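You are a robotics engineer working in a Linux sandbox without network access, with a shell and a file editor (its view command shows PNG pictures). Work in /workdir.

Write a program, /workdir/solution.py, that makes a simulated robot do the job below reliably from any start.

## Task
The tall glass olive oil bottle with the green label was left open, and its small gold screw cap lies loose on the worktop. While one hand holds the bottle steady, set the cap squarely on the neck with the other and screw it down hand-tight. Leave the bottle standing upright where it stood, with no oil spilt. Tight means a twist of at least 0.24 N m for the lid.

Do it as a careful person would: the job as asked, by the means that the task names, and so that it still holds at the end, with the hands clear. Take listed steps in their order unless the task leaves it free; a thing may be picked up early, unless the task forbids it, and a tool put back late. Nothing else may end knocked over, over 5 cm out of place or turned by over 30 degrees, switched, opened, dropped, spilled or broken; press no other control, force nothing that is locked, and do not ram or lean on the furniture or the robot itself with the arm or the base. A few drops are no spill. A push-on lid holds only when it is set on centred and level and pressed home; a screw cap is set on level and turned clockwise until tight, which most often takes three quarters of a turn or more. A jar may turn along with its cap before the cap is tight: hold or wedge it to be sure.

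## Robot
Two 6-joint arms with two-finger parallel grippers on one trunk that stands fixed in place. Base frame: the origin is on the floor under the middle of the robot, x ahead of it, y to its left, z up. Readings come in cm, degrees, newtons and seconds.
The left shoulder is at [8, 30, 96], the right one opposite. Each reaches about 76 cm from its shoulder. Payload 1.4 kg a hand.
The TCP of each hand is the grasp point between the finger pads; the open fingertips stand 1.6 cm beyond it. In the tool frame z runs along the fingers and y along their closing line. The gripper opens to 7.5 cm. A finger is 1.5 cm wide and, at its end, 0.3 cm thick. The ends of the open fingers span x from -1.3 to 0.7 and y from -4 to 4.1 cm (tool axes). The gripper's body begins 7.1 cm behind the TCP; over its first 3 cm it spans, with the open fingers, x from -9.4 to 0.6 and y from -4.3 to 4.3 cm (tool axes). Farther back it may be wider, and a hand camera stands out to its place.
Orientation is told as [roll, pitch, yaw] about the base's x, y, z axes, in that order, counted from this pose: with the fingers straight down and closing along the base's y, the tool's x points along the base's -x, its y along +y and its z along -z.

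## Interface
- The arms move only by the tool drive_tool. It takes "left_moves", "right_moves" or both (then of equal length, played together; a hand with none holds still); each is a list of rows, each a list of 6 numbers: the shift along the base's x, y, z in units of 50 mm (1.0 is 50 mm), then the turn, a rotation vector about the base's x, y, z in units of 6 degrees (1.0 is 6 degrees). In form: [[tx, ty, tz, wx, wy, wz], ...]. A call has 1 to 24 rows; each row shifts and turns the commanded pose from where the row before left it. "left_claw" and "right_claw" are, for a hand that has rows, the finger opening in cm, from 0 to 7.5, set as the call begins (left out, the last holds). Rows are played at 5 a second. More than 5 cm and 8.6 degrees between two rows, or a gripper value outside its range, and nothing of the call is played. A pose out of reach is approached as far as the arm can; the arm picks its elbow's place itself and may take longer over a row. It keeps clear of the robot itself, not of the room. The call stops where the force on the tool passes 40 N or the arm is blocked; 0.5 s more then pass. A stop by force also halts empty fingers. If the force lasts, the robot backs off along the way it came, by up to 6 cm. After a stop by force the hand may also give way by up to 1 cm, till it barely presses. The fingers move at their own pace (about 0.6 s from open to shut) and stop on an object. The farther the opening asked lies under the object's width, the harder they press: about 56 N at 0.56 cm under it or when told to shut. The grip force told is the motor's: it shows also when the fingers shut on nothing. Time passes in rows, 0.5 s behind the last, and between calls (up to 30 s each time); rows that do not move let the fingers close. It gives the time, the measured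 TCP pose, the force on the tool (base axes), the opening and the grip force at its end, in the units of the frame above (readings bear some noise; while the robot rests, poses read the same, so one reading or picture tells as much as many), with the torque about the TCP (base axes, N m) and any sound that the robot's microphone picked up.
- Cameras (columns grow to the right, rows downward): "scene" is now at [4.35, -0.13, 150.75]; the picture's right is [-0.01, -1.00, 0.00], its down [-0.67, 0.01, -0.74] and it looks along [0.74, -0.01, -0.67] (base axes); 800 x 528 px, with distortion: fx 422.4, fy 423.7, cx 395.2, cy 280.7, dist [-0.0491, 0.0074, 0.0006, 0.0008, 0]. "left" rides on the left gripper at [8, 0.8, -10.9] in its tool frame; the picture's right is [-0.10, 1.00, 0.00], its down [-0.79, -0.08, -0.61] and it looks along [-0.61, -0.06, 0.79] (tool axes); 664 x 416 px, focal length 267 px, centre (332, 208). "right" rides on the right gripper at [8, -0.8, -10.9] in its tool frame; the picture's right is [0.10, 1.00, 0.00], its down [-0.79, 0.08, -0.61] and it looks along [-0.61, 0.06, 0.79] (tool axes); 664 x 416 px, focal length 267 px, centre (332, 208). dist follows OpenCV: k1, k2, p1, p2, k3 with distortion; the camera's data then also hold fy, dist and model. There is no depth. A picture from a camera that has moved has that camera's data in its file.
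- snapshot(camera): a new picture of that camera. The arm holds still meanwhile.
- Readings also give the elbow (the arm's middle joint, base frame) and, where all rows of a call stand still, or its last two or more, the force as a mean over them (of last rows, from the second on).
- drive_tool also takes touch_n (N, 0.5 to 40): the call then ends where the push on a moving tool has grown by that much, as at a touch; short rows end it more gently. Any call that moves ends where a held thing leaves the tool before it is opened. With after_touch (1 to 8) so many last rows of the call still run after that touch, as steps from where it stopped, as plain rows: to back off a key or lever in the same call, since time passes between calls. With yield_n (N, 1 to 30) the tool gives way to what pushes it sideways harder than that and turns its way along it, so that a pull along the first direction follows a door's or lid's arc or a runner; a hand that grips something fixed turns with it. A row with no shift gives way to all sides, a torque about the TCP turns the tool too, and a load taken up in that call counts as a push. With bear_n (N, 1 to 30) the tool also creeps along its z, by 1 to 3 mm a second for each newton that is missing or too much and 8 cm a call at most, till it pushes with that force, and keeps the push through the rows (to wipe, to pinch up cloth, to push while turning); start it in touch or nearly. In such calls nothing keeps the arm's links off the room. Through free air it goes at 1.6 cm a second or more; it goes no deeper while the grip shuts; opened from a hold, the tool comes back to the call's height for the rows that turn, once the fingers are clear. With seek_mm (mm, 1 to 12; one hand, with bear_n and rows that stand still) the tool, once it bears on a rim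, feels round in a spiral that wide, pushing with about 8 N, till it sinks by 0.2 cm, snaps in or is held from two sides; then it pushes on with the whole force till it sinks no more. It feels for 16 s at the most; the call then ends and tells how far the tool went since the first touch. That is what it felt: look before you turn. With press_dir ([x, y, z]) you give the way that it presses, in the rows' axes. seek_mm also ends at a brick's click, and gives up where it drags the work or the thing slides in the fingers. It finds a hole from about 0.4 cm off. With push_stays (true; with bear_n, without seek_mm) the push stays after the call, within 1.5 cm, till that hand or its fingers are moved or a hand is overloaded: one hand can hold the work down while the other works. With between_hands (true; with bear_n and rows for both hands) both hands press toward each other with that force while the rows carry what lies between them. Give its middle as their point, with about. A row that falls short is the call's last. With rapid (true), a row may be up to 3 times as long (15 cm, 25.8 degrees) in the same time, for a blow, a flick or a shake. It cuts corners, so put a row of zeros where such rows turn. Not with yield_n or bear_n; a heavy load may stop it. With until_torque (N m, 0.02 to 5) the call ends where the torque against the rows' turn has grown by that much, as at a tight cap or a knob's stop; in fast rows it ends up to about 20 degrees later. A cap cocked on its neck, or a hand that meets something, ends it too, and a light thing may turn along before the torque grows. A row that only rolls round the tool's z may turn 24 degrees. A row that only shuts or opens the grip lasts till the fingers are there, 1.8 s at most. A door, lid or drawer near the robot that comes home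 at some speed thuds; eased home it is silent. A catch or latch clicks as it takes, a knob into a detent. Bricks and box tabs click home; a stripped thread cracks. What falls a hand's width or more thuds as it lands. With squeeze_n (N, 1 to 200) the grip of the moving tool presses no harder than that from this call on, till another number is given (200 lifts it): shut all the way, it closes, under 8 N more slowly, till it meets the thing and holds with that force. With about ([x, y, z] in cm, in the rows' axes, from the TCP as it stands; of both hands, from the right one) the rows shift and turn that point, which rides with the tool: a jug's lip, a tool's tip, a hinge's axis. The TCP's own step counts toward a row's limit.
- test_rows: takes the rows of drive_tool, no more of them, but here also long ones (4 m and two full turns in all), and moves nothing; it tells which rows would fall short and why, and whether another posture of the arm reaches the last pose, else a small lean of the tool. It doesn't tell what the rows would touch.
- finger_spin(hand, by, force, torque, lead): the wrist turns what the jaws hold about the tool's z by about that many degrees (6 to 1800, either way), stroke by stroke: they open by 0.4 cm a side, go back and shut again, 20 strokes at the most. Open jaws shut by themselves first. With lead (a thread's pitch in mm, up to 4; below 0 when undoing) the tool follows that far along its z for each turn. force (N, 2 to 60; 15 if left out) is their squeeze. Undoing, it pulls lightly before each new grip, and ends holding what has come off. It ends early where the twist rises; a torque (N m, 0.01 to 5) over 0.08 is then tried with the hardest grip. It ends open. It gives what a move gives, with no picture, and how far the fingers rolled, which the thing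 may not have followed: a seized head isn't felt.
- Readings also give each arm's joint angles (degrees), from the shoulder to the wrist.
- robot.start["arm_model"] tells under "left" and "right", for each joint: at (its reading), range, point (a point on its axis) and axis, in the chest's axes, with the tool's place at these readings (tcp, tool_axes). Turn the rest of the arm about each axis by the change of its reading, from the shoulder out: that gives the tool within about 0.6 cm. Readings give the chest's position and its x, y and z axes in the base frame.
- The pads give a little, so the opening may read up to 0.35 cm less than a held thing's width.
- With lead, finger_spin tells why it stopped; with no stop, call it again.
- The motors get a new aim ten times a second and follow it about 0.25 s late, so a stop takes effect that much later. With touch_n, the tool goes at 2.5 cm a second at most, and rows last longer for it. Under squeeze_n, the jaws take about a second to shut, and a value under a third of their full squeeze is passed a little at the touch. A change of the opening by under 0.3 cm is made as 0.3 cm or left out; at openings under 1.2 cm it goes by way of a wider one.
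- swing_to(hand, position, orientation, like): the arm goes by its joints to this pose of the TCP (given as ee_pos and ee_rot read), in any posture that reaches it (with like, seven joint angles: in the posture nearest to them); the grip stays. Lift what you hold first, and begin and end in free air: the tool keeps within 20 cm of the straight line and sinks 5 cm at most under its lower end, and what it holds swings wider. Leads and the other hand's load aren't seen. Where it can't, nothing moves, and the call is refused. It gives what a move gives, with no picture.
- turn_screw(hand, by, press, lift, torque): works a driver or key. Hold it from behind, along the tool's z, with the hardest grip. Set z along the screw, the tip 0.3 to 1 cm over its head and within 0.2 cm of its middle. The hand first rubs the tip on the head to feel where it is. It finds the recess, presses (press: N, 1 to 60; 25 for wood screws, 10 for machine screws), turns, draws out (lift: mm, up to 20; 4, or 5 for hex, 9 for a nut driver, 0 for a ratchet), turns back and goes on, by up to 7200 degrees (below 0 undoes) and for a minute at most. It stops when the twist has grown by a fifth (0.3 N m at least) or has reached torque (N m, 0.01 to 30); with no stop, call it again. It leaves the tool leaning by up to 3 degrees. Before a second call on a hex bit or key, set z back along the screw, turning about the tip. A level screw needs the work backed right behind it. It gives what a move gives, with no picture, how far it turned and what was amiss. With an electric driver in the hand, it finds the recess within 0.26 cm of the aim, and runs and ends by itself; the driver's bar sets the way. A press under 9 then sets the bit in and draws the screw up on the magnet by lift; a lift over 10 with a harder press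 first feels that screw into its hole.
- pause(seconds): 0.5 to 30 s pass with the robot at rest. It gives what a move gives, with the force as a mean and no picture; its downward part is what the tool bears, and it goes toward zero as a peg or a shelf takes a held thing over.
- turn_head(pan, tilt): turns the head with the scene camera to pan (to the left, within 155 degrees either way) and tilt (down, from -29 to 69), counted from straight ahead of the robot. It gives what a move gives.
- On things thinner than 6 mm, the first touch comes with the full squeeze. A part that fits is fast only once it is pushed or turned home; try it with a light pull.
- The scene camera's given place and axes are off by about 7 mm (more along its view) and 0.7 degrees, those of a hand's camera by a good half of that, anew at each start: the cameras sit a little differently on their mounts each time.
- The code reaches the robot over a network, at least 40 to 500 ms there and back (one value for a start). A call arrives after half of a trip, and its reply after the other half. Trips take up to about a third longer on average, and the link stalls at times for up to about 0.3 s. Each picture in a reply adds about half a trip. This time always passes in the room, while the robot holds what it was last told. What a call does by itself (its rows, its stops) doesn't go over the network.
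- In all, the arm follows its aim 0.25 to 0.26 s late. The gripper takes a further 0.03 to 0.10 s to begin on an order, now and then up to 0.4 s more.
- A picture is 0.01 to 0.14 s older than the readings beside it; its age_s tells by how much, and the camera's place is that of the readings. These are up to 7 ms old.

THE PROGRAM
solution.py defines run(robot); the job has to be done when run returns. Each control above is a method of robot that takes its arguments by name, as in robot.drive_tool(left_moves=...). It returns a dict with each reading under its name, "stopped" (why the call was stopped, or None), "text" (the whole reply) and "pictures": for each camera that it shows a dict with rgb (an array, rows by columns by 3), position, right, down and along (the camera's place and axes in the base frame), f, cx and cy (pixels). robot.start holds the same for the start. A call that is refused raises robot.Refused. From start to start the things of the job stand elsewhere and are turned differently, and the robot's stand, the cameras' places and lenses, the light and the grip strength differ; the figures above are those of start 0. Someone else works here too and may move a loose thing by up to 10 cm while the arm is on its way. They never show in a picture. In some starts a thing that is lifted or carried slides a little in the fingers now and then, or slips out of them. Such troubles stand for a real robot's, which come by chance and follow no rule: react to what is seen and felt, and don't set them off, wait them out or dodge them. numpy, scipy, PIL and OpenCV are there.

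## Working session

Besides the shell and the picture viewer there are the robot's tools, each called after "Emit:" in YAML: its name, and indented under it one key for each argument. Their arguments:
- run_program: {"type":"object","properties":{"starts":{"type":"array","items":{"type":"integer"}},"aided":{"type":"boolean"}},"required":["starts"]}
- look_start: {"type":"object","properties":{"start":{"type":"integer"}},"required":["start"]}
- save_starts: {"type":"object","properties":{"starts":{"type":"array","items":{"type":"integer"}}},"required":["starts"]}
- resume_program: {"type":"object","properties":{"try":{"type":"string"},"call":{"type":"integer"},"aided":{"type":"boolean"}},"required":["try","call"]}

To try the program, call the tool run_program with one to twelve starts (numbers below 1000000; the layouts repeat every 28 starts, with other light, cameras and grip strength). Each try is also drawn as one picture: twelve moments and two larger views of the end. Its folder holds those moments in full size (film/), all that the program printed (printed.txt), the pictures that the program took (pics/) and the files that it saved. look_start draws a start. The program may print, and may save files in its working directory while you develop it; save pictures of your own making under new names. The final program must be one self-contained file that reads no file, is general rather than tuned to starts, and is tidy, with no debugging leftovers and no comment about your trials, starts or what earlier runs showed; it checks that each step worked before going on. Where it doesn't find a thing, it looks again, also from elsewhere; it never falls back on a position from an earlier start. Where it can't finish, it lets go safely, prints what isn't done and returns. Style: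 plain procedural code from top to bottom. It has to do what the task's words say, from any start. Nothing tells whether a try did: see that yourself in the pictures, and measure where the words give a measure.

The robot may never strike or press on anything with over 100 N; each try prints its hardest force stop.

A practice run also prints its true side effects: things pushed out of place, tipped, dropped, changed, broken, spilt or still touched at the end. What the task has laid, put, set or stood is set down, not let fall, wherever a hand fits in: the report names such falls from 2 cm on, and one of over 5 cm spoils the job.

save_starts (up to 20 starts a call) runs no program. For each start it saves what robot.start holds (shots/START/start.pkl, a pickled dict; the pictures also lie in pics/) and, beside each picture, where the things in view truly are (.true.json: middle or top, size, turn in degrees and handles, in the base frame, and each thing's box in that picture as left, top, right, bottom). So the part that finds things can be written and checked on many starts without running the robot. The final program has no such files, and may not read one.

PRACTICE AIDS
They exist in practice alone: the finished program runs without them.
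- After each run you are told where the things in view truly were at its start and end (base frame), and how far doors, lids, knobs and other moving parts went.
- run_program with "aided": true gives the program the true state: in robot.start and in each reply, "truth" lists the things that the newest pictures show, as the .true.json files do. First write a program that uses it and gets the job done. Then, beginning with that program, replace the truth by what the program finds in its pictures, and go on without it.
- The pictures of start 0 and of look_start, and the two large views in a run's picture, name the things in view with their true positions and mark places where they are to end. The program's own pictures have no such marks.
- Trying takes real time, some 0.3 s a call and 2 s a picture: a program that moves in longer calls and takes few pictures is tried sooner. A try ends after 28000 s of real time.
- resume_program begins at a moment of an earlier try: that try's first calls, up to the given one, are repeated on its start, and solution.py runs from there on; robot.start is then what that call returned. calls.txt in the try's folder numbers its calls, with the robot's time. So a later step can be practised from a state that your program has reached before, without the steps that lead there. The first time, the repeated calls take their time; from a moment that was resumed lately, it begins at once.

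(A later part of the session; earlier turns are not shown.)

```bash
cd /workdir; cat dev/src/d_job.py
```

```text
# ---------------------------------------------------------------- finding the things

def park_pose(side, yaw=10, tilt=60):
    sign = 1 if side == "left" else -1
    return np.array([36.0, 28.0 * sign, 105.0]), hand_axes(-yaw * sign, tilt)


def views_round(job):
    """Pictures of the worktop from more and more places."""
    yield look(job, "scene")
    for side in OTHER:
        for yaw in (40, 10):
            travel(job, side, park_pose(side, yaw, 35))
            yield look(job, side)
        travel(job, side, park_pose(side))
    if "head pan, tilt" in job["robot"].start:
        for pan in (25, -25, 0):
            job["robot"].turn_head(pan=pan, tilt=42)
            yield look(job, "scene")


def find_things(job):
    found_bottle = False
    for view in views_round(job):
        found_bottle = found_bottle or sight_bottle(job, view, [62.0, 0.0], 30)
        if found_bottle and sight_cap(job, view, known(job, "bottle")[:2], 26):
            job["edge"] = sight_edge(job, view) or job["edge"]
            return
    raise Trouble("the cap is nowhere to be seen" if found_bottle else "the bottle is nowhere to be seen")


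def survey(job, side):
    """Show a hand's camera the bottle, the cap and the worktop's edge from nearby."""
    label = label_place(job["state"])[:3]
    yaw = outward(job, side, label)
    for back, rise, tilt in ((20, 5, 32), (17, 7, 38), (23, 3, 28), (14, 9, 42)):
        pose = label - back * heading(yaw) + rise * UP, hand_axes(yaw, tilt)
        if not reaches(job, side, pose):
            continue
        travel(job, side, pose)
        view = look(job, side)
        if sight_bottle(job, view):
            sight_cap(job, view)
            job["edge"] = sight_edge(job, view) or job["edge"]
            return
    raise Trouble(f"the {side} hand's camera does not find the bottle")


def look_round(job):
    find_things(job)
    for side in OTHER:
        go(job, side, park_pose(side))
    for side in OTHER:
        survey(job, side)
        travel(job, side, park_pose(side))


# ---------------------------------------------------------------- planning the grips

def stroke_range(job, side, tilt):
    """The least and the greatest yaw at which a hand of this tilt reaches over the neck."""
    mouth = mouth_place(job["state"])
    straight = outward(job, side, mouth)
    yaws = [yaw for yaw in straight + np.arange(-30, 31, 5)
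            if reaches(job, side, (mouth + (HOVER + 0.3) * UP, hand_axes(yaw, tilt)))]
    return (min(yaws), max(yaws)) if yaws else (straight, straight)


def plan_capper(job):
    """The hand that screws the cap on, and its tilt."""
    side = "left" if known(job, "bottle")[1] > 2.5 else "right"
    for least_range in (39, 29, 19):
        for tilt in (3, 0, -3, 7, -6, 11):
            if np.ptp(stroke_range(job, side, tilt)) > least_range:
                return side, tilt
    raise Trouble("the bottle's neck is out of reach")


def grip_pose(job, cap, yaw, tilt, short):
    """The pose that takes the cap by its flanks, short of its axis, with the fingers just clear of the worktop."""
    slant, depth = np.radians(tilt), cap @ heading(known(job, "room yaw")[0]) - job["edge"]
    height = 0.3 + 0.7 * np.cos(slant) + max(1.45 * np.sin(slant), -depth * np.sin(slant))
    return cap + (max(height, 1.3) - CAP_HEIGHT / 2) * UP - short * heading(yaw), hand_axes(yaw, tilt)


def plan_grip(job, side, cap, tilts, shorts=(0.25,)):
    """The roomiest yaw, tilt and shortness at which a hand can take or leave the cap, or None."""
    straight, choices = outward(job, side, cap), []
    for tilt, aside, short in itertools.product(tilts, (0, 10, -10, 20, -20, 30, -30), shorts):
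        pose = grip_pose(job, cap, straight + aside, tilt, short)
        free = min(worktop_room(job, pose, 7), bottle_room(job, pose) - 0.5)
        if free > 0.7:
            worth = min(free, 2.5) - short - abs(aside) / 50 - abs(tilt - tilts[0]) / 50
            choices.append((worth, pose, (straight + aside, tilt, short)))
    for _, pose, way in sorted(choices, key=lambda choice: -choice[0]):
        if reaches(job, side, (pose[0] + 1.5 * UP + 0.3 * heading(way[0]), pose[1]), pose):
            return way
    return None


def plan_fetch(job, capper, tilt):
    """A hand, the way it takes the cap, and the pose in which it leaves it near the worktop's edge."""
    cap, ahead = cap_place(job["state"]), heading(known(job, "room yaw")[0])
    across = np.cross(UP, ahead)
    beside = (cap[:2] - known(job, "bottle")[:2]) @ across[:2]
    near_edge = cap + (job["edge"] + SPOT_DEPTH - cap @ ahead) * ahead
    offsets = sorted(np.sign(beside) * np.arange(11, 24, 2.0), key=lambda offset: abs(offset - beside))
    spots = [near_edge + (offset - beside) * across for offset in offsets]
    for side in sorted(OTHER, reverse=bool(beside < 0)):
        take = plan_grip(job, side, cap, (40, 45, 50, 60, 35, 30, 25), (0.3, 0.7))
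        for spot in spots if take else []:
            leave = plan_grip(job, side, spot, take[1:2], take[2:])
            if leave and plan_grip(job, capper, spot, [tilt]):
                return side, take, grip_pose(job, spot, *leave)
    raise Trouble("the cap is out of reach")


# ---------------------------------------------------------------- taking the cap

def holds_cap(job, side):
    return 2.7 < job["reply"][side + "_grip_width"] < 3.5


def back_off(job, side, back, rise=0.0):
    """Open the fingers and draw them straight back."""
    if job["reply"][side + "_grip_width"] < OPEN - 0.2:
        grip(job, side, OPEN)
    position, axes = tool_pose(job, side)
    go(job, side, (position - back * axes[:, 2] + rise * UP, axes), 1.5)


def take_cap(job, side, yaw, tilt, short):
    """Close in on the cap under the hand's camera and grip it. False, with the hand clear, if that fails."""
    ahead, planned = heading(yaw), cap_place(job["state"])
    looking = hand_axes(yaw, max(tilt, 30))
    for back, rise in ((7, 7), (2.5, 3.2)):
        travel(job, side, (cap_place(job["state"]) - back * ahead + rise * UP, looking))
        if not sight_cap(job, look(job, side)) or np.linalg.norm(cap_place(job["state"]) - planned) > 2.5:
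            travel(job, side, park_pose(side))
            look_round(job)
            return False
    pose = grip_pose(job, cap_place(job["state"]), yaw, tilt, short)
    before = pose[0] - 2.0 * pose[1][:, 2] + 1.0 * UP, pose[1]
    go(job, side, before, 1.5)
    go(job, side, pose, 0.6)
    settle(job, side, pose)
    grip(job, side, 0.0, CARRY_SQUEEZE)
    loosen(job, "cap", [0.7, 0.7])
    position, axes = tool_pose(job, side)
    forget(job, "held cap", axes.T @ (cap_place(job["state"]) - position) * [1, 0, 1])
    job["level tilt"] = -np.degrees(np.arcsin(axes[2, 2]))
    if holds_cap(job, side):
        job["carrier"], job["taken at"] = side, (position, axes)
        return True
    back_off(job, side, 4.0, 2.0)
    return False


def fetch_cap(job, capper, tilt):
    """Move the cap to the worktop's edge, where a level hand has room for its camera."""
    side, take, leave = plan_fetch(job, capper, tilt)
    if take_cap(job, side, *take):
        position, axes = tool_pose(job, side)
        leave = np.r_[leave[0][:2], position[2]], leave[1]
        go(job, side, (position + 1.2 * UP, axes), 0.6)
        go(job, side, (leave[0] + 1.2 * UP, leave[1]), 1.5)
        go(job, side, leave, 0.4)
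        settle(job, side, leave)
        if holds_cap(job, side):
            loosen(job, "cap", [0.5, 0.5], held_cap_place(job, side, job["state"])[:2])
        back_off(job, side, 4.0, 2.0)
    if side != capper:
        travel(job, side, park_pose(side))


def pick_up_cap(job):
    """Get the cap into a level hand. Returns that hand."""
    for _ in range(8):
        side, tilt = plan_capper(job)
        way = plan_grip(job, side, cap_place(job["state"]), [tilt])
        if way is None:
            fetch_cap(job, side, tilt)
        elif take_cap(job, side, *way):
            return side
    raise Trouble("the cap could not be gripped")


# ---------------------------------------------------------------- holding the bottle

def plan_hold(job, side):
    label = label_place(job["state"])
    inward = np.sign(outward(job, side, label[:3]) - label[3])
    for askew, short in ((0, 0.5), (0, 1.0), (4, 1.0), (8, 1.0), (10, 1.5), (12, 2.0)):
        yaw = label[3] + inward * askew
        pose = label[:3] + (HOLD_HEIGHT - LABEL_MIDDLE) * UP - short * heading(yaw), hand_axes(yaw, 0)
        if reaches(job, side, (pose[0] + 0.3 * heading(yaw), pose[1])):
            return pose
    raise Trouble("the bottle is out of the other hand's reach")


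def hold_bottle(job, side):
    for _ in range(4):
        planned = known(job, "bottle")
        for back in (14.0, 8.0):
            position, axes = plan_hold(job, side)
            travel(job, side, (position - back * axes[:, 2] + 5 * UP, axes))
            if not sight_bottle(job, look(job, side)) or np.linalg.norm((known(job, "bottle") - planned)[:2]) > 2:
                survey(job, side)
                break
        else:
            position, axes = plan_hold(job, side)
            go(job, side, (position - 5.5 * axes[:, 2], axes), 1.5)
            settle(job, side, (position - 5.5 * axes[:, 2], axes))
            go(job, side, (position, axes), 1.0)
            settle(job, side, (position, axes))
            if 5.8 < grip(job, side, 0.0, HOLD_SQUEEZE) < 6.9:
                loosen(job, "lean", [0.25, 0.25, 0.03])
                return
            back_off(job, side, 8.0)
    raise Trouble("the bottle could not be gripped")


# ---------------------------------------------------------------- carrying the cap

def cap_pose(job, middle, yaw):
    """The pose of the hand that holds the cap level with its middle at a point."""
    axes = hand_axes(yaw, job["level tilt"])
    return middle - axes @ known(job, "held cap"), axes


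def cap_height(job, side):
    """How far the held cap's middle is above the mouth."""
    return held_cap_place(job, side, job["state"])[2] - mouth_place(job["state"])[2]


def hand_yaw(job, side):
    return yaw_of(tool_pose(job, side)[1][:, 2])


def cap_sits_well(job, side):
    """Whether the cap is seen squarely between the pads."""
    if not holds_cap(job, side) or not any(sight_held_cap(job, look(job, side)) for _ in range(2)):
        return False
    down, _, ahead = known(job, "held cap")
    return -0.7 < down < 1.1 and -1.0 < ahead < 0.9 and np.ptp(stroke_range(job, side, job["level tilt"])) > 19


def wait_beside_neck(job, side):
    mouth = mouth_place(job["state"])
    yaw = outward(job, side, mouth)
    across = np.cross(UP, heading(yaw))
    aside = np.sign((cap_place(job["state"]) - mouth) @ across) * across
    go(job, side, cap_pose(job, mouth + 6 * aside - 3 * heading(yaw) + (HOVER + 0.5) * UP, yaw))


def lift_cap(job, side):
    position, axes = tool_pose(job, side)
    go(job, side, (position + 2 * UP, axes), 0.7)
    for height in (position[2] + 13, mouth_place(job["state"])[2] + 2):
        if holds_cap(job, side):
            go(job, side, (np.r_[position[:2], height], axes))
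    if holds_cap(job, side):
        wait_beside_neck(job, side)


def put_down_cap(job, side):
    """Take the cap back to where it was picked up."""
    position, axes = job["taken at"]
    height = max(known(job, "worktop")[0] + CAP_HEIGHT / 2 + known(job, "held cap")[0], position[2] - 0.3)
    go(job, side, (np.r_[position[:2], tool_pose(job, side)[0][2]], axes))
    go(job, side, (np.r_[position[:2], height + 1.5], axes))
    go(job, side, (np.r_[position[:2], height], axes), 0.4, touching=True)
    loosen(job, "cap", [1.0, 1.0], held_cap_place(job, side, job["state"])[:2])
    back_off(job, side, 4.0, 2.0)


# ---------------------------------------------------------------- setting the cap on

def line_up(job, side):
    """Hover over the neck and sight it from several sides, till the cap hangs right over it."""
    low, high = stroke_range(job, side, job["level tilt"])
    middle, sightings = (low + high) / 2, 0
    for yaw in (high - 3, low + 3, middle):
        go(job, side, cap_pose(job, mouth_place(job["state"]) + HOVER * UP, yaw), 1.5)
        if not holds_cap(job, side):
            return False
        view = look(job, side)
        sightings += sight_neck(job, view)
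    if not sight_held_cap(job, view) or sightings < 2:
        return False
    settle(job, side, cap_pose(job, mouth_place(job["state"]) + (HOVER - 0.5) * UP, middle), 0.12)
    return holds_cap(job, side)


def sink_cap(job, side):
    """Lower the cap with a light push, twisting it to and fro and feeling round till it slips over the neck."""
    middle = hand_yaw(job, side)
    tries = [(0, 0), (0.2, 0), (-0.2, 0), (0, 0.15), (0, -0.15), (0.4, 0.05), (-0.4, -0.05), (0, 0)]
    for twist in (0, 8, -8, 8, -8, 8, -8, 8, -8, 8, -8, 0):
        height = cap_height(job, side)
        if height < SEAT + 0.3 or not tries or not holds_cap(job, side):
            break
        offset = turn(UP * middle) @ np.r_[tries[0], max(height - 1.0, SEAT - 0.2)]
        go(job, side, cap_pose(job, mouth_place(job["state"]) + offset, middle + twist), 0.8, touching=True)
        if cap_height(job, side) > max(height - 0.4, 0.5):
            tries.pop(0)
    if not holds_cap(job, side) or not sight_held_cap(job, look(job, side)) or cap_height(job, side) > SEAT + 0.6:
        return False
    observe(job, lambda state: (held_cap_place(job, side, state) - mouth_place(state))[:2], np.eye(2) * 0.1 ** 2)
    return True


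def set_on(job, side):
    """Get the held cap onto the neck's thread."""
    for _ in range(3):
        if not cap_sits_well(job, side):
            return False
        if line_up(job, side) and sink_cap(job, side):
            return True
        if not holds_cap(job, side):
            return False
        go(job, side, cap_pose(job, mouth_place(job["state"]) + HOVER * UP, hand_yaw(job, side)), 0.5, touching=True)
        if cap_height(job, side) < SEAT + 0.8:
            return True     # it does not lift off, so the thread has taken it
        wait_beside_neck(job, side)
    return False


# ---------------------------------------------------------------- screwing the cap down

def twist_cap(job, side, yaw):
    """Swing the hand about the neck. Returns the twist that it feels against a clockwise turn."""
    go(job, side, cap_pose(job, mouth_place(job["state"]) + SEAT * UP, yaw), 2.5, touching=True)
    return job["reply"][side + "_wrist_torque"][2]


def grip_afresh(job, side, yaw, squeeze):
    """Let go of the cap on the neck and take it again from another side. Returns the wrist's own friction."""
    grip(job, side, 5.0)
    forget(job, "held cap", [0.3, 0.0, 0.0])
    friction = -twist_cap(job, side, yaw)
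    settle(job, side, cap_pose(job, mouth_place(job["state"]) + SEAT * UP, yaw), 0.6)
    grip(job, side, 0.0, squeeze)
    if not holds_cap(job, side):
        raise Trouble("the cap is no longer on the neck")
    return friction


def screw_down(job, side):
    """Turn the cap clockwise in strokes till it stays hard to turn. Returns how far it was turned."""
    low, high = stroke_range(job, side, job["level tilt"])
    turned, frictions, twists = 0.0, [], [0.0]
    while turned < 900:
        frictions.append(grip_afresh(job, side, high, TURN_SQUEEZE + max(turned - 400, 0) / 15))
        yaw = high
        while yaw > low + 4:
            step = min(9 if max(twists[-2:]) > SNUG_TWIST else 20, yaw - low)
            yaw, turned = yaw - step, turned + step
            twists.append(twist_cap(job, side, yaw) - max(np.mean(frictions), 0))
            if min(twists[-2:]) > SNUG_TWIST and max(twists[-2:]) > TIGHT_TWIST:
                return turned, max(twists[-2:])
    raise Trouble("the cap does not get tight")


def cap_is_home(job, side):
    """Open the fingers and see whether the cap sits right down on the neck."""
    grip(job, side, OPEN)
    return any(sight_held_cap(job, look(job, side)) for _ in range(2)) and cap_height(job, side) < SEAT + 0.3


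# ---------------------------------------------------------------- the job

def withdraw(job, side):
    """Put down or let go of what a hand holds, and park it."""
    if side == job["carrier"] and holds_cap(job, side):
        put_down_cap(job, side)
    elif room(job, side, tool_pose(job, side)) < 2.5:
        back_off(job, side, 10.0)
    elif job["reply"][side + "_grip_width"] < OPEN - 0.2:
        grip(job, side, OPEN)
    travel(job, side, park_pose(side))


def close_bottle(job):
    for side in OTHER:
        take_in(job, side, job["robot"].start["pictures"][side])
    for _ in range(5):
        look_round(job)
        side = pick_up_cap(job)
        lift_cap(job, side)
        if cap_sits_well(job, side):
            hold_bottle(job, OTHER[side])
            if set_on(job, side):
                break
        withdraw(job, OTHER[side])
        withdraw(job, side)
    else:
        raise Trouble("the cap could not be set on the neck")
    job["carrier"] = None
    turned, twist = screw_down(job, side)
    if not cap_is_home(job, side):
        raise Trouble("the cap is not seen to sit right down on the neck")
    withdraw(job, side)
    withdraw(job, OTHER[side])
    print(f"Done: the cap was turned by {turned:.0f} degrees, up to a twist of {twist:.2f} N m.")


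def run(robot):
    job = new_job(robot)
    try:
        close_bottle(job)
    except (Trouble, robot.Refused) as trouble:
        print("Not done:", trouble)
        # A hand that carries the cap waits till the other is out of its way; else the upper hand leaves first.
        for side in sorted(OTHER, key=lambda side: (side == job["carrier"], -tool_pose(job, side)[0][2])):
            try:
                withdraw(job, side)
            except (Trouble, robot.Refused) as trouble:
                print(f"The {side} hand stays where it is:", trouble)
```

```bash
cd /workdir; cat dev/src/b_vision.py
```

```text
# ---------------------------------------------------------------- cameras

def camera_pose(job, view, state=None):
    """Where a view's camera is: in the base frame, or in the tool frame for a view without joints."""
    if view["name"] == "scene":
        return view["pose"]
    side = view["name"]
    state = job["state"] if state is None else state
    position, axes = (np.zeros(3), np.eye(3)) if view["joints"] is None else tool_pose(job, side, view["joints"], state)
    place = job[side]["camera place"] + state[PART[side + " camera shift"]]
    return (position + axes @ place,
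            axes @ turn(state[PART[side + " camera turn"]]) @ job[side]["camera axes"])


def project(view, camera, points):
    """Pixels of points; what lies behind or far beside the camera lands outside the picture."""
    local = (points - camera[0]) @ camera[1]
    x, y = np.moveaxis(np.clip(local[..., :2] / np.maximum(local[..., 2:], 1e-3), -1.6, 1.6), -1, 0)
    k1, k2, p1, p2, k3 = view["distortion"]
    square = x * x + y * y
    scale = 1 + square * (k1 + square * (k2 + square * k3))
    bent = np.stack([x * scale + 2 * p1 * x * y + p2 * (square + 2 * x * x),
                     y * scale + 2 * p2 * x * y + p1 * (square + 2 * y * y)], axis=-1)
    return bent * np.diag(view["lens"])[:2] + view["lens"][:2, 2]


def rays(view, pixels):
    """Unit rays through pixels, in the camera's axes."""
    flat = cv2.undistortPoints(np.array(pixels, float).reshape(-1, 1, 2), view["lens"], view["distortion"])
    return unit(np.c_[flat[:, 0], np.ones(len(flat))])


def sample(image, pixels):
    """Image values at a table of pixels, NaN outside the picture."""
    return np.concatenate([
        cv2.remap(image, pixels[first:first + 30000].astype(np.float32), None, cv2.INTER_LINEAR,
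                  borderMode=cv2.BORDER_CONSTANT, borderValue=np.nan)
        for first in range(0, len(pixels), 30000)])


def without_glints(colour):
    return cv2.morphologyEx(colour, cv2.MORPH_CLOSE, np.ones((3, 9), np.uint8))


def new_view(name, picture):
    red, green, blue = np.moveaxis(
        np.log(cv2.GaussianBlur(picture["rgb"].astype(np.float32), (0, 0), 0.7) + 8), -1, 0)
    return {"name": name, "rgb": picture["rgb"],
            "lens": np.array([[picture["f"], 0, picture["cx"]],
                              [0, picture.get("fy", picture["f"]), picture["cy"]], [0, 0, 1.0]]),
            "distortion": np.array(picture.get("dist", np.zeros(5)), float),
            "dark": -(red + green + blue) / 3,
            "green": np.minimum(green - red, 2 * (green - blue) + 0.2),
            "gold": without_glints(
                green - blue - 2 * np.maximum(red - green - 0.45, 0) - 2 * np.maximum(green - red, 0)),
            "warm": np.minimum((red + green) / 2 - blue, 0.7),
            "glass": without_glints(green - (red + blue) / 2)}


def hide_hand(job, view):
    """Blank out the part of a hand camera's picture that the hand itself fills."""
    side = view["name"]
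    half = job["reply"][side + "_grip_width"] / 2
    finger = np.array([[0.7, half - 0.3, 2.1], [0.7, half + 0.7, 2.1], [0.7, half + 2.3, -6.6], [-4, half - 0.3, -6.6]])
    body = np.array([[0.7, -6, -6.2], [0.7, 6, -6.2], [0.7, 4, -11], [0.7, -4, -11]])
    position, axes = tool_pose(job, side)
    for corners in (finger, finger * [1, -1, 1], body):
        pixels = project(view, camera_pose(job, view), position + corners @ axes.T).astype(np.int32)
        cv2.fillConvexPoly(view["green"], pixels, np.nan)


def room_axes(view, guess):
    """The camera's axes in the room's frame, from the room's upright and level edges.

    Returns the axes and their covariance, or None where the picture has too few edges.
    """
    lines = cv2.createLineSegmentDetector().detect(cv2.cvtColor(view["rgb"], cv2.COLOR_RGB2GRAY))[0]
    if lines is None:
        return None
    lines = lines.reshape(-1, 4).astype(float)
    lengths = np.linalg.norm(lines[:, 2:] - lines[:, :2], axis=1)
    keep = (lengths > 14) & np.isfinite(sample(view["green"], (lines[:, None, :2] + lines[:, None, 2:]) / 2))[:, 0]
    if keep.sum() < 8:
        return None
    lines, lengths = lines[keep], lengths[keep]
    normals = unit(np.cross(rays(view, lines[:, :2]), rays(view, lines[:, 2:])))
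    steps = np.arange(-9, 9.1, 1.5)
    grid = np.array(np.meshgrid(steps, steps, steps)).reshape(3, -1).T
    tried = Rotation.from_rotvec(grid, degrees=True).as_matrix() @ guess
    axes = tried[(np.exp(-(np.abs(tried @ normals.T).min(axis=1) / 0.02) ** 2) @ lengths).argmax()]
    for width in (0.03, 0.02, 0.015, 0.01, 0.01, 0.007, 0.007, 0.007):
        turned = normals @ axes.T
        nearest = np.eye(3)[np.abs(turned).argmin(axis=1)]
        error, slope = np.sum(turned * nearest, axis=1), np.radians(np.cross(turned, nearest))
        spread = np.hypot(width, 0.3 / lengths)
        weighted = slope.T * lengths / 40 / spread ** 2 / (1 + (error / spread) ** 2) ** 2
        covariance = np.linalg.inv(weighted @ slope + 0.03 * np.eye(3))
        axes = turn(-covariance @ weighted @ error) @ axes
    return axes, covariance


def take_in(job, name, picture):
    """Make a view of a picture and learn from it how its camera is turned."""
    view = new_view(name, picture)
    position, axes = np.array(picture["position"], float), picture_axes(picture)
    if name == "scene":
        view["pose"] = position, axes
    else:
        arm = job[name]
        tool_axes = axes @ arm["camera axes"].T
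        note_joints(job, name, arm["motors"], position - tool_axes @ arm["camera place"], tool_axes)
        view["joints"] = arm["joints"]
        if name not in job["calibrated"] and job["reply"][name + "_grip_width"] > OPEN - 0.1:
            sight_fingers(job, view)
        hide_hand(job, view)
        if position[2] < WORKTOP_HEIGHT + 12 and axes[2, 2] < 0.3 and position[0] > job["edge"] - 12:
            return view     # the worktop fills the picture, and its grain is no guide

    def axes_in_room(state):
        return turn(-UP * state[PART["room yaw"]]) @ camera_pose(job, view, state)[1]

    seen = room_axes(view, axes_in_room(job["state"]))
    if seen is not None:
        noise = seen[1] + np.eye(3) * (0.6 if name == "scene" else 0.12) ** 2
        view["levelled"] = observe(job, lambda state: turn_vector(axes_in_room(state) @ seen[0].T), noise)
        if name == "scene" and view["levelled"]:
            view["pose"] = position, turn(UP * known(job, "room yaw")) @ seen[0]
    return view


def look(job, name):
    return take_in(job, name, job["robot"].snapshot(camera=name)["pictures"][name])


# ---------------------------------------------------------------- outlines
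# An outline is a row of points on a thing's rim as seen from the eye, with the
# rim's direction at each point and a point inside.

def label_outline(place, eye):
    facing = heading(place[3])
    middle, across = place[:3] - BOTTLE_HALF_WIDTH * facing, np.cross(UP, facing)
    points, directions = [], []
    for sign in (-1, 1):
        for share in np.linspace(-0.92, 0.92, 16):
            points.append(sign * LABEL_HALF_WIDTH * across + share * LABEL_HALF_HEIGHT * UP)
            directions.append(UP)
        for share in np.linspace(-0.8, 0.8, 8):
            points.append(share * LABEL_HALF_WIDTH * across + sign * LABEL_HALF_HEIGHT * UP)
            directions.append(across)
    return middle + points, np.array(directions), middle


def fingers_outline(place, eye):
    """The two open fingers, in the tool frame."""
    points, directions = [], []
    for corners in (FINGER, FINGER * [1, -1, 1]):
        for first, second, count in zip(corners, corners[1:], (5, 5, 4, 2, 6, 6)):
            points += [first + (second - first) * share for share in (np.arange(count) + 0.5) / count]
            directions += [unit(second - first)] * count
    points = np.array(points)
    inside = np.c_[np.full(len(points), 0.6), np.sign(points[:, 1]) * 3.9, points[:, 2] - 0.6]
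    return place + points, np.array(directions), place + inside


def round_outline(middle, axis, eye, flanks, ends):
    """Outline of a round thing; flanks and ends are (height, radius), ends below and above the middle."""
    height_of_eye = (eye - middle) @ axis
    toward = eye - middle - height_of_eye * axis
    distance = np.linalg.norm(toward)
    toward, across = toward / distance, np.cross(axis, toward) / distance
    points, directions = [], []
    for height, radius in flanks:
        near = radius / distance
        for sign in (-1, 1):
            points.append(height * axis + radius * (near * toward + sign * np.sqrt(1 - near ** 2) * across))
            directions.append(axis)
    for height, radius in ends:
        front = 1 if (height_of_eye - height) * height < 0 else -1
        for angle in np.radians(np.linspace(-60, 60, 11)):
            points.append(height * axis + radius * (front * np.cos(angle) * toward + np.sin(angle) * across))
            directions.append(np.cos(angle) * across - front * np.sin(angle) * toward)
    return middle + points, np.array(directions), middle


def cap_outline(place, eye):
    flanks = [(height, CAP_RADIUS) for height in np.linspace(-0.8, 0.7, 7)]
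    return round_outline(place, UP, eye, flanks, [(-CAP_HEIGHT / 2, CAP_RADIUS), (CAP_HEIGHT / 2, CAP_RADIUS - 0.1)])


def held_cap_outline(place, eye, with_skirt):
    """The cap from below, in the tool frame; the place ends with the hand's tilt at which the cap is level."""
    flanks = [(height, CAP_RADIUS) for height in np.linspace(-1.25, 0.7, 7)]
    ends = [(0.85, CAP_RADIUS), (-1.45, CAP_RADIUS)]
    return round_outline(place[:3], UP @ hand_axes(0, place[3]), eye, flanks, ends if with_skirt else ends[:1])


def neck_outline(place, eye):
    """The plain glass under the neck's collar."""
    flanks = [(height, NECK_RADIUS) for height in np.linspace(-1.1, 1.1, 14)]
    return round_outline(place - 3.7 * UP, UP, eye, flanks, [])


def outline_pixels(view, camera, outline, place):
    """Pixels of an outline and its outward normals in the picture."""
    points, directions, inside = outline(place, camera[0])
    pixels = project(view, camera, points)
    normals = unit(project(view, camera, points + 0.01 * directions) - pixels + 1e-12)[:, ::-1] * [1, -1]
    outward = np.sum(normals * (pixels - project(view, camera, inside)), axis=1) > 0
    return pixels, np.where(outward[:, None], normals, -normals)


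def search(job, view, colour, outline, places, margin):
    """The best of many places for a thing that has more of a colour than what lies round it."""
    camera = camera_pose(job, view)
    middle = places.mean(axis=0)
    points, _, inside = outline(middle, camera[0])
    spokes = (points - inside)[::2]
    middles = inside + (places - middle)[:, None, :3]
    within, beyond = [sample(view[colour], project(view, camera, middles + spokes + step * unit(spokes)))
                      for step in (-margin, margin)]
    contrast = np.nan_to_num(np.clip(within - beyond, -0.4, 0.4))
    score = contrast.mean(axis=1) - 0.5 * contrast.std(axis=1)
    return places[score.argmax()]


def profiles(image, pixels, normals, offsets):
    """Image values across an outline, smoothed along it."""
    along = normals[:, ::-1] * [1, -1]
    return sum(sample(image, (pixels + shift * along)[:, None] + offsets[:, None] * normals[:, None])
               for shift in (-1, 0, 1)) / 3


def half_way(view, pixels, normals):
    """How far outward of the pixels the colour is half way between inside and outside."""
    offsets = np.linspace(-2.5, 2.5, 21)
    colours = profiles(view["rgb"].astype(np.float32), pixels, normals, offsets)
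    change = np.diff(colours, axis=1)
    rise = np.nan_to_num(np.sum(change * change.sum(axis=1, keepdims=True), axis=2))
    peak = np.maximum(rise - 0.4 * rise.max(axis=1, keepdims=True), 0)
    return peak @ (offsets[1:] - 0.125) / (peak.sum(axis=1) + 1e-9)


def trace(job, view, colour, outline, place, spread, least_step, reaches=(8, 5, 3, 2, 2)):
    """Fit an outline to where a colour ends. Returns the place and the edge points that agree."""
    camera, guess = camera_pose(job, view), np.array(place, float)
    for reach in reaches:
        pixels, normals = outline_pixels(view, camera, outline, place)
        offsets = np.arange(-reach - 1.5, reach + 1.6, 0.25)
        values = profiles(view[colour], pixels, normals, offsets)
        visible = np.isfinite(values).all(axis=1)
        steps, offsets = np.nan_to_num(values[:, :-12] - values[:, 12:]), offsets[6:-6]
        best = (steps * (1 - 0.3 * (offsets / reach) ** 2)).argmax(axis=1)
        strong = visible & (steps[np.arange(len(best)), best] > least_step)
        edges = pixels + offsets[best, None] * normals
        edges = edges + half_way(view, edges, normals)[:, None] * normals

        def misfit(place):
            return np.sum((project(view, camera, outline(place, camera[0])[0]) - edges) * normals, axis=1)

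        error, slope = slopes(misfit, place)
        change, prior = np.zeros(len(place)), np.diag(1 / np.square(spread))
        for width in (reach, reach / 2, reach / 3, reach / 3):
            weighted = slope.T * strong / (1 + ((error + slope @ change) / width) ** 2) ** 2
            change = -np.linalg.solve(weighted @ slope + prior, weighted @ error + prior @ (place - guess))
        place = place + change
    good = strong & (np.abs(error + slope @ change) < 1.2)
    return {"place": place, "edges": edges, "normals": normals, "good": good,
            "share": good.sum() / max(visible.sum(), 0.6 * len(good))}


def best_trace(job, view, colour, outline, places, *options):
    return max((trace(job, view, colour, outline, place, *options) for place in places),
               key=lambda traced: traced["share"])


def learn(job, view, outline, traced, place_in, swelling=0.3):
    """Hand a traced outline to the filter; place_in(state) is where the state puts the thing.

    Swelling is by how many pixels the whole outline may look too wide or too narrow.
    """
    good = traced["good"]
    edges, normals = traced["edges"][good], traced["normals"][good]

    def misfit(state):
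        camera = camera_pose(job, view, state)
        points = outline(place_in(state), camera[0])[0][good]
        return np.sum((project(view, camera, points) - edges) * normals, axis=1)

    if view["name"] == "scene":
        return observe(job, lambda state: (place_in(state) - traced["place"])[:2], np.eye(2) * 2.0 ** 2)
    return observe(job, misfit, np.eye(len(edges)) + 0.5 ** 2 * normals @ normals.T + swelling ** 2)


def grid_round(middle, *steps):
    return middle + np.array(np.meshgrid(*steps)).reshape(len(steps), -1).T


def sight_fingers(job, view):
    """Learn where a camera sits on its hand from the open, black fingers."""
    view = dict(view, joints=None)
    traced = trace(job, view, "dark", fingers_outline, np.zeros(3), [0.5] * 3, 0.12, (16, 10, 6, 3, 2, 2))
    if traced["share"] > 0.78 and learn(job, view, fingers_outline, traced, lambda state: np.zeros(3)):
        job["calibrated"].append(view["name"])


def sight_bottle(job, view, middle=None, reach=12.0):
    """Find the bottle by its green label within reach of a point, or of where it was."""
    last = label_place(job["state"])
    place = np.r_[last[:2] if middle is None else middle, last[2:]]
    for span, step in ((reach, 1.0), (1.2, 0.3)):
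        steps = np.arange(-span, span + 0.01, step)
        places = grid_round(place, steps, steps, np.arange(-2, 3) * step, [0])
        place = search(job, view, "green", label_outline, places, 0.3 + step / 2)
    traced = trace(job, view, "green", label_outline, place, [3, 3, 3, 30], 0.1)
    if traced["share"] < 0.6:
        return False
    if middle is None and learn(job, view, label_outline, traced, label_place):
        return True
    loosen(job, "bottle", [10, 10, 20], traced["place"][[0, 1, 3]])
    return learn(job, view, label_outline, traced, label_place)


def sight_cap(job, view, middle=None, reach=12.0):
    """Find the gold cap on the worktop within reach of a point, or of where it was."""
    last = cap_place(job["state"])
    place = np.r_[last[:2] if middle is None else middle, last[2]]
    for span, step in ((reach, 0.5), (0.6, 0.15)):
        steps = np.arange(-span, span + 0.01, step)
        places = grid_round(place, steps, steps, np.arange(-2, 3) * step)
        places = places[np.linalg.norm(places[:, :2] - known(job, "bottle")[:2], axis=1) > 4.5]
        if len(places) == 0:
            return False
        place = search(job, view, "gold", cap_outline, places, 0.25 + step / 2)
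    traced = best_trace(job, view, "gold", cap_outline, [place, last], [1, 1, 1], 0.1, (4, 3, 2, 2))
    if traced["share"] < 0.65:
        return False
    if middle is None and learn(job, view, cap_outline, traced, cap_place):
        return True
    if traced["share"] < 0.75:
        return False
    loosen(job, "cap", [10, 10], traced["place"][:2])
    return learn(job, view, cap_outline, traced, cap_place)


def sight_held_cap(job, view):
    """Learn how the cap sits between the fingers. Over the neck, its skirt is hidden."""
    middle = held_cap_place(job, view["name"], job["state"])
    in_the_clear = np.linalg.norm((middle - mouth_place(job["state"]))[:2]) > 4
    view, last = dict(view, joints=None), np.r_[known(job, "held cap"), job["level tilt"]]

    def outline(place, eye):
        return held_cap_outline(place, eye, in_the_clear)

    def place_in(state):
        return np.r_[state[PART["held cap"]], traced["place"][3]]

    steps = np.arange(-1.8, 1.81, 0.15)
    place = search(job, view, "warm", outline, grid_round(last, steps, [0], steps, [0]), 0.2)
    traced = best_trace(job, view, "warm", outline, [last, place], [0.5, 0.1, 0.5, 4], 0.12, (6, 4, 3, 2, 2))
    if traced["share"] < 0.6:
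        return False
    if in_the_clear and abs(traced["place"][3] - last[3]) > 6:
        job["level tilt"] = traced["place"][3]
    loosen(job, "held cap", [0.05, 0.02, 0.05])
    if learn(job, view, outline, traced, place_in):
        return True
    loosen(job, "held cap", [0.8, 0.1, 0.8])
    return learn(job, view, outline, traced, place_in)


def sight_neck(job, view):
    """Learn where the neck stands across the line of sight."""
    last = mouth_place(job["state"])
    across = unit(np.cross(UP, last - camera_pose(job, view)[0]))
    place = search(job, view, "glass", neck_outline, last + np.arange(-1.5, 1.51, 0.05)[:, None] * across, 0.15)
    traced = best_trace(job, view, "glass", neck_outline, [last, place], [0.3, 0.3, 0.01], 0.025, (4, 3, 2, 2))
    if traced["share"] < 0.6:
        return False
    if learn(job, view, neck_outline, traced, mouth_place, 2.0):
        return True
    loosen(job, "lean", [1.0, 1.0, 0.0])
    return learn(job, view, neck_outline, traced, mouth_place, 2.0)


def sight_edge(job, view):
    """How far along the room's x the worktop's lit top ends, in front of the cap; or None."""
    ahead, cap = heading(known(job, "room yaw")[0]), cap_place(job["state"])
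    depths, widths = np.arange(-1.0, 30.0, 0.1), np.arange(-12.0, 12.0, 0.3)
    points = cap - CAP_HEIGHT / 2 * UP - depths[:, None, None] * ahead + widths[:, None] * np.cross(UP, ahead)
    strip = sample(view["dark"], project(view, camera_pose(job, view), points))
    drops = strip[8:] - strip[:-8]
    seen = np.isfinite(drops).sum(axis=1) > 25
    drop = np.zeros(len(drops))
    drop[seen] = np.nanmedian(drops[seen], axis=1)
    if drop.max() < 0.15:
        return None
    first = np.argmax(drop > 0.15)
    return cap @ ahead - depths[first + drop[first:first + 8].argmax() + 4]
```

```bash
cd /workdir; cat dev/hooks.py; cat dev/build.sh; cat dev/mock.py
```

```text
# ---- DEV HOOKS
import pickle as _pk, time as _tm
np.set_printoptions(suppress=True, precision=2, linewidth=220)
LAST=[''];LOG=[];TILES=[];OUT=open('log.txt','w');TRUTH={}
def say(*a): print(*a,file=OUT,flush=True)
def ang(R):
    z=R[:,2];yaw=yaw_of(z);tilt=-np.degrees(np.arcsin(z[2]));return np.array([yaw,tilt,turn_vector(hand_axes(yaw,tilt).T@R)[2]])
class Spy:
    def __init__(s,r): s.r=r;s.start=r.start;s.Refused=r.Refused;s.n=0;LOG.append(('start',{},r.start));s.truth(r.start)
    def truth(s,r):
        t=r.get('truth');t=t.get('things',t) if isinstance(t,dict) else t
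        TRUTH.clear();TRUTH.update({x['name']:x for x in t or []})
    def __getattr__(s,k):
        def f(**kw):
            r=getattr(s.r,k)(**kw);s.n+=1;LOG.append((k,kw,r))
            s.truth(r)
            return r
        return f
def _wrap(name,after):
    f=globals()[name]
    def g(*a,**k):
        r=f(*a,**k);after(r,*a,**k);return r
    globals()[name]=g
def _drive(r,job,side,aims,**o):
    p,R=tool_pose(job,side);y=job['reply']
    say(f"#{job['robot'].n} t{y['time']} {side[0]} n{len(aims)} p",p,'a',ang(R).round(1),'lag',job[side]['aim']-job[side]['motors'],'F',np.round(y[side+'_ft_force']),'T',np.array(y[side+'_wrist_torque']),'w',y[side+'_grip_width'],o or '',r or '',*[f'{k}: {y[k]}' for k in y if not k.startswith(('left_','right_','chest','head','time','text','stopped','pictures','truth','left j','right j','stops so'))],tru() if tru()!=LAST[0] else '');LAST[0]=tru()
def tru(): return ' '.join(f"{k[:3]}{v['centre']} y{v['yaw']:.0f} t{v['tilt']}" for k,v in TRUTH.items() if k in('lid','olive oil bottle'))
def _look(r,job,name):
    say(f"#{job['robot'].n} look",name,r.get('levelled'),tru())
    LOG.append(('state',dict(name=name,joints=r.get('joints')),job['state'].copy()))
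def _trace(t,job,view,colour,outline,place,*a,**k):
    im=overlay(job,view,colour,outline,t);cv2.putText(im,f"{job['robot'].n} {view['name'][0]}",(3,14),0,0.5,(255,0,255));TILES.append(im);say('   trace',colour,round(t['share'],2),t['place'])
def _learn(r,job,view,outline,t,place_in,*a): say('   learn',r,'->',place_in(job['state']))
_wrap('drive',_drive);_wrap('look',_look);_wrap('trace',_trace);_wrap('learn',_learn)
_wrap('settle',lambda r,job,side,pose,*a,**k:say('   settled',round(r,2),tool_pose(job,side)[0]-pose[0],turn_vector(tool_pose(job,side)[1]@pose[1].T)))
_wrap('sight_edge',lambda r,*a:say('   edge',r));_wrap('sight_fingers',lambda r,job,v:say('   fingers',job['calibrated'],known(job,v['name']+' camera shift')))
for _n in ('plan_capper','plan_fetch','plan_grip','plan_hold'): _wrap(_n,lambda r,*a,_n=_n,**k:r and say('  ',_n,a[1:2],(r[0],ang(r[1])) if _n=='plan_hold' else r[:2] if _n=='plan_fetch' else r))
def _true(r,job,side,*a):
    if 'lid' in TRUTH and 'olive oil bottle' in TRUTH:
        Y=turn(-UP*hand_yaw(job,side));e=held_cap_place(job,side,job['state'])[:3]-mouth_place(job['state']);t=np.array(TRUTH['lid']['centre'])-TRUTH['olive oil bottle']['centre']-14.4*UP
        say('   REL',r,'est',Y@e,'true',Y@t,'held',known(job,'held cap'),round(job['level tilt'],1))
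for _n in ('line_up','sink_cap','cap_is_home'): _wrap(_n,_true)
for _n in ('cap_sits_well','set_on','screw_down','twist_cap','take_cap'): _wrap(_n,lambda r,*a,_n=_n:say('  ',_n,r))
_run=run
def run(robot):
    try: _run(Spy(robot))
    except Exception as e:
        import traceback;traceback.print_exc(file=OUT);OUT.flush();print('CRASH',repr(e)[:150])
    finally:
        _pk.dump(LOG,open('log.pkl','wb'))
        for i in range(0,len(TILES),48): sheet(TILES[i:i+48],f'traces{i//48}.png')
#!/bin/bash
# build.sh [extra files...] : dev build with hooks
cd /workdir/dev; cat src/a_model.py src/b_vision.py src/c_motion.py src/d_job.py "$@" ov.py hooks.py > ../solution.py; python3 -m py_compile ../solution.py
"""kinematic mock: python3 mock.py START  (runs ../solution.py with sightings stubbed by the truth)"""
import sys,pickle,os,json,numpy as np
os.makedirs('/tmp/mock',exist_ok=True);os.chdir('/tmp/mock')
def main(st,capshift=(0,0),botshift=(0,0)):
    G={};exec(open('/workdir/solution.py').read(),G);Rot=G['Rotation']
    S=pickle.load(open(f'/workdir/shots/{st}/start.pkl','rb'))
    T=json.load(open(f'/workdir/shots/{st}/pics/000_scene.true.json'));T=T.get('things',T) if isinstance(T,dict) else T
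    b0=np.array([x for x in T if x['name']=='olive oil bottle'][0]['centre']);W=dict(cap=b0[:2]+[3,-14]+capshift,b=b0[:2]+botshift,held=None)
    class R:
        start=S;Refused=Exception
    r=R();J=G['new_job'](r);J['state'][:]=0;cmd={s:G['chain'](J[s],J[s]['at'])[:2] for s in('left','right')};q={s:J[s]['at'].copy() for s in cmd};w={s:7.5 for s in cmd};tm=[0]
    def reply():
        o=dict(stopped=None,text='',time=round(tm[0],1),pictures={})
        for s in cmd:
            p,A=G['chain'](J[s],q[s])[:2];o.update({s+'_ee_pos':p.round(2),s+'_ee_rot':Rot.from_matrix(A@np.diag([-1.,1,-1])).as_euler('xyz',degrees=True).round(1),s+'_joint angles':np.insert(q[s],2,0).round(1),s+'_ft_force':np.zeros(3),s+'_wrist_torque':np.array([0,0,0.5*(tm[0]>190)]),s+'_grip_width':w[s],s+'_finger_force':0})
        return o
    def drive_tool(**k):
        for s in cmd:
            if s+'_moves' in k: assert 1<=len(k[s+'_moves'])<=24
            for row in k.get(s+'_moves',[]):
                row=np.array(row);assert np.linalg.norm(row[:3])<=1 and np.linalg.norm(row[3:])*6<=8.6;tm[0]+=.2
                cmd[s]=(cmd[s][0]+5*row[:3],G['turn'](6*row[3:])@cmd[s][1]);a,e=G['solve'](J,s,cmd[s],q[s]);f=G['FRICTION']-G['BACKLASH'];q[s]=np.clip(q[s],a-f,a+f)
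                if e>1.6: print('OUT OF REACH',s,e,a)
            if s+'_claw' in k:
                P=G['chain'](J[s],q[s])[0];w[s]=max(k[s+'_claw'],6.27 if P[2]<112 and np.linalg.norm(P[:2]-W['b'])<3 else 3.15)
        tm[0]+=.8;return reply()
    def snapshot(camera):
        p=dict(S['pictures'][camera])
        if camera!='scene':
            P,A=G['chain'](J[camera],q[camera])[:2];C=A@J[camera]['camera axes'];p.update(position=P+A@J[camera]['camera place'],right=C[:,0],down=C[:,1],along=C[:,2])
        return dict(pictures={camera:p})
    r.drive_tool=drive_tool;r.snapshot=snapshot;r.turn_head=lambda **k:reply();r.pause=lambda **k:reply()
    def setter(name,val):
        def f(job,view,*a,**k):
            if name=='cap' and 'cap seen' in W: return True
            job['state'][G['PART'][name]]=val();W[name+' seen']=1;P=G['PART'][name];job['covariance'][P,P]=np.eye(len(val()))*.01;return True
        return f
    G.update(room_axes=lambda *a:None,sight_bottle=setter('bottle',lambda:np.r_[W['b'],0]),sight_cap=setter('cap',lambda:W['cap']),sight_edge=lambda *a:b0[0]-7.2,sight_fingers=lambda *a:True,sight_neck=lambda *a,**k:True,sight_held_cap=lambda *a,**k:True)
    G['run'](r);return tm[0],G
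if __name__=='__main__':
    for st in sys.argv[1:]: 
        try: print(st,round(main(int(st))[0]),*[l.strip().replace('np.float64','') for l in open('/tmp/mock/log.txt') if l.strip().startswith(('plan_fetch','capper','range'))],[l.strip() for l in open('/tmp/mock/log.txt') if 'plan_hold' in l][-1:])
        except Exception as e: print(st,'FAIL',repr(e))
```

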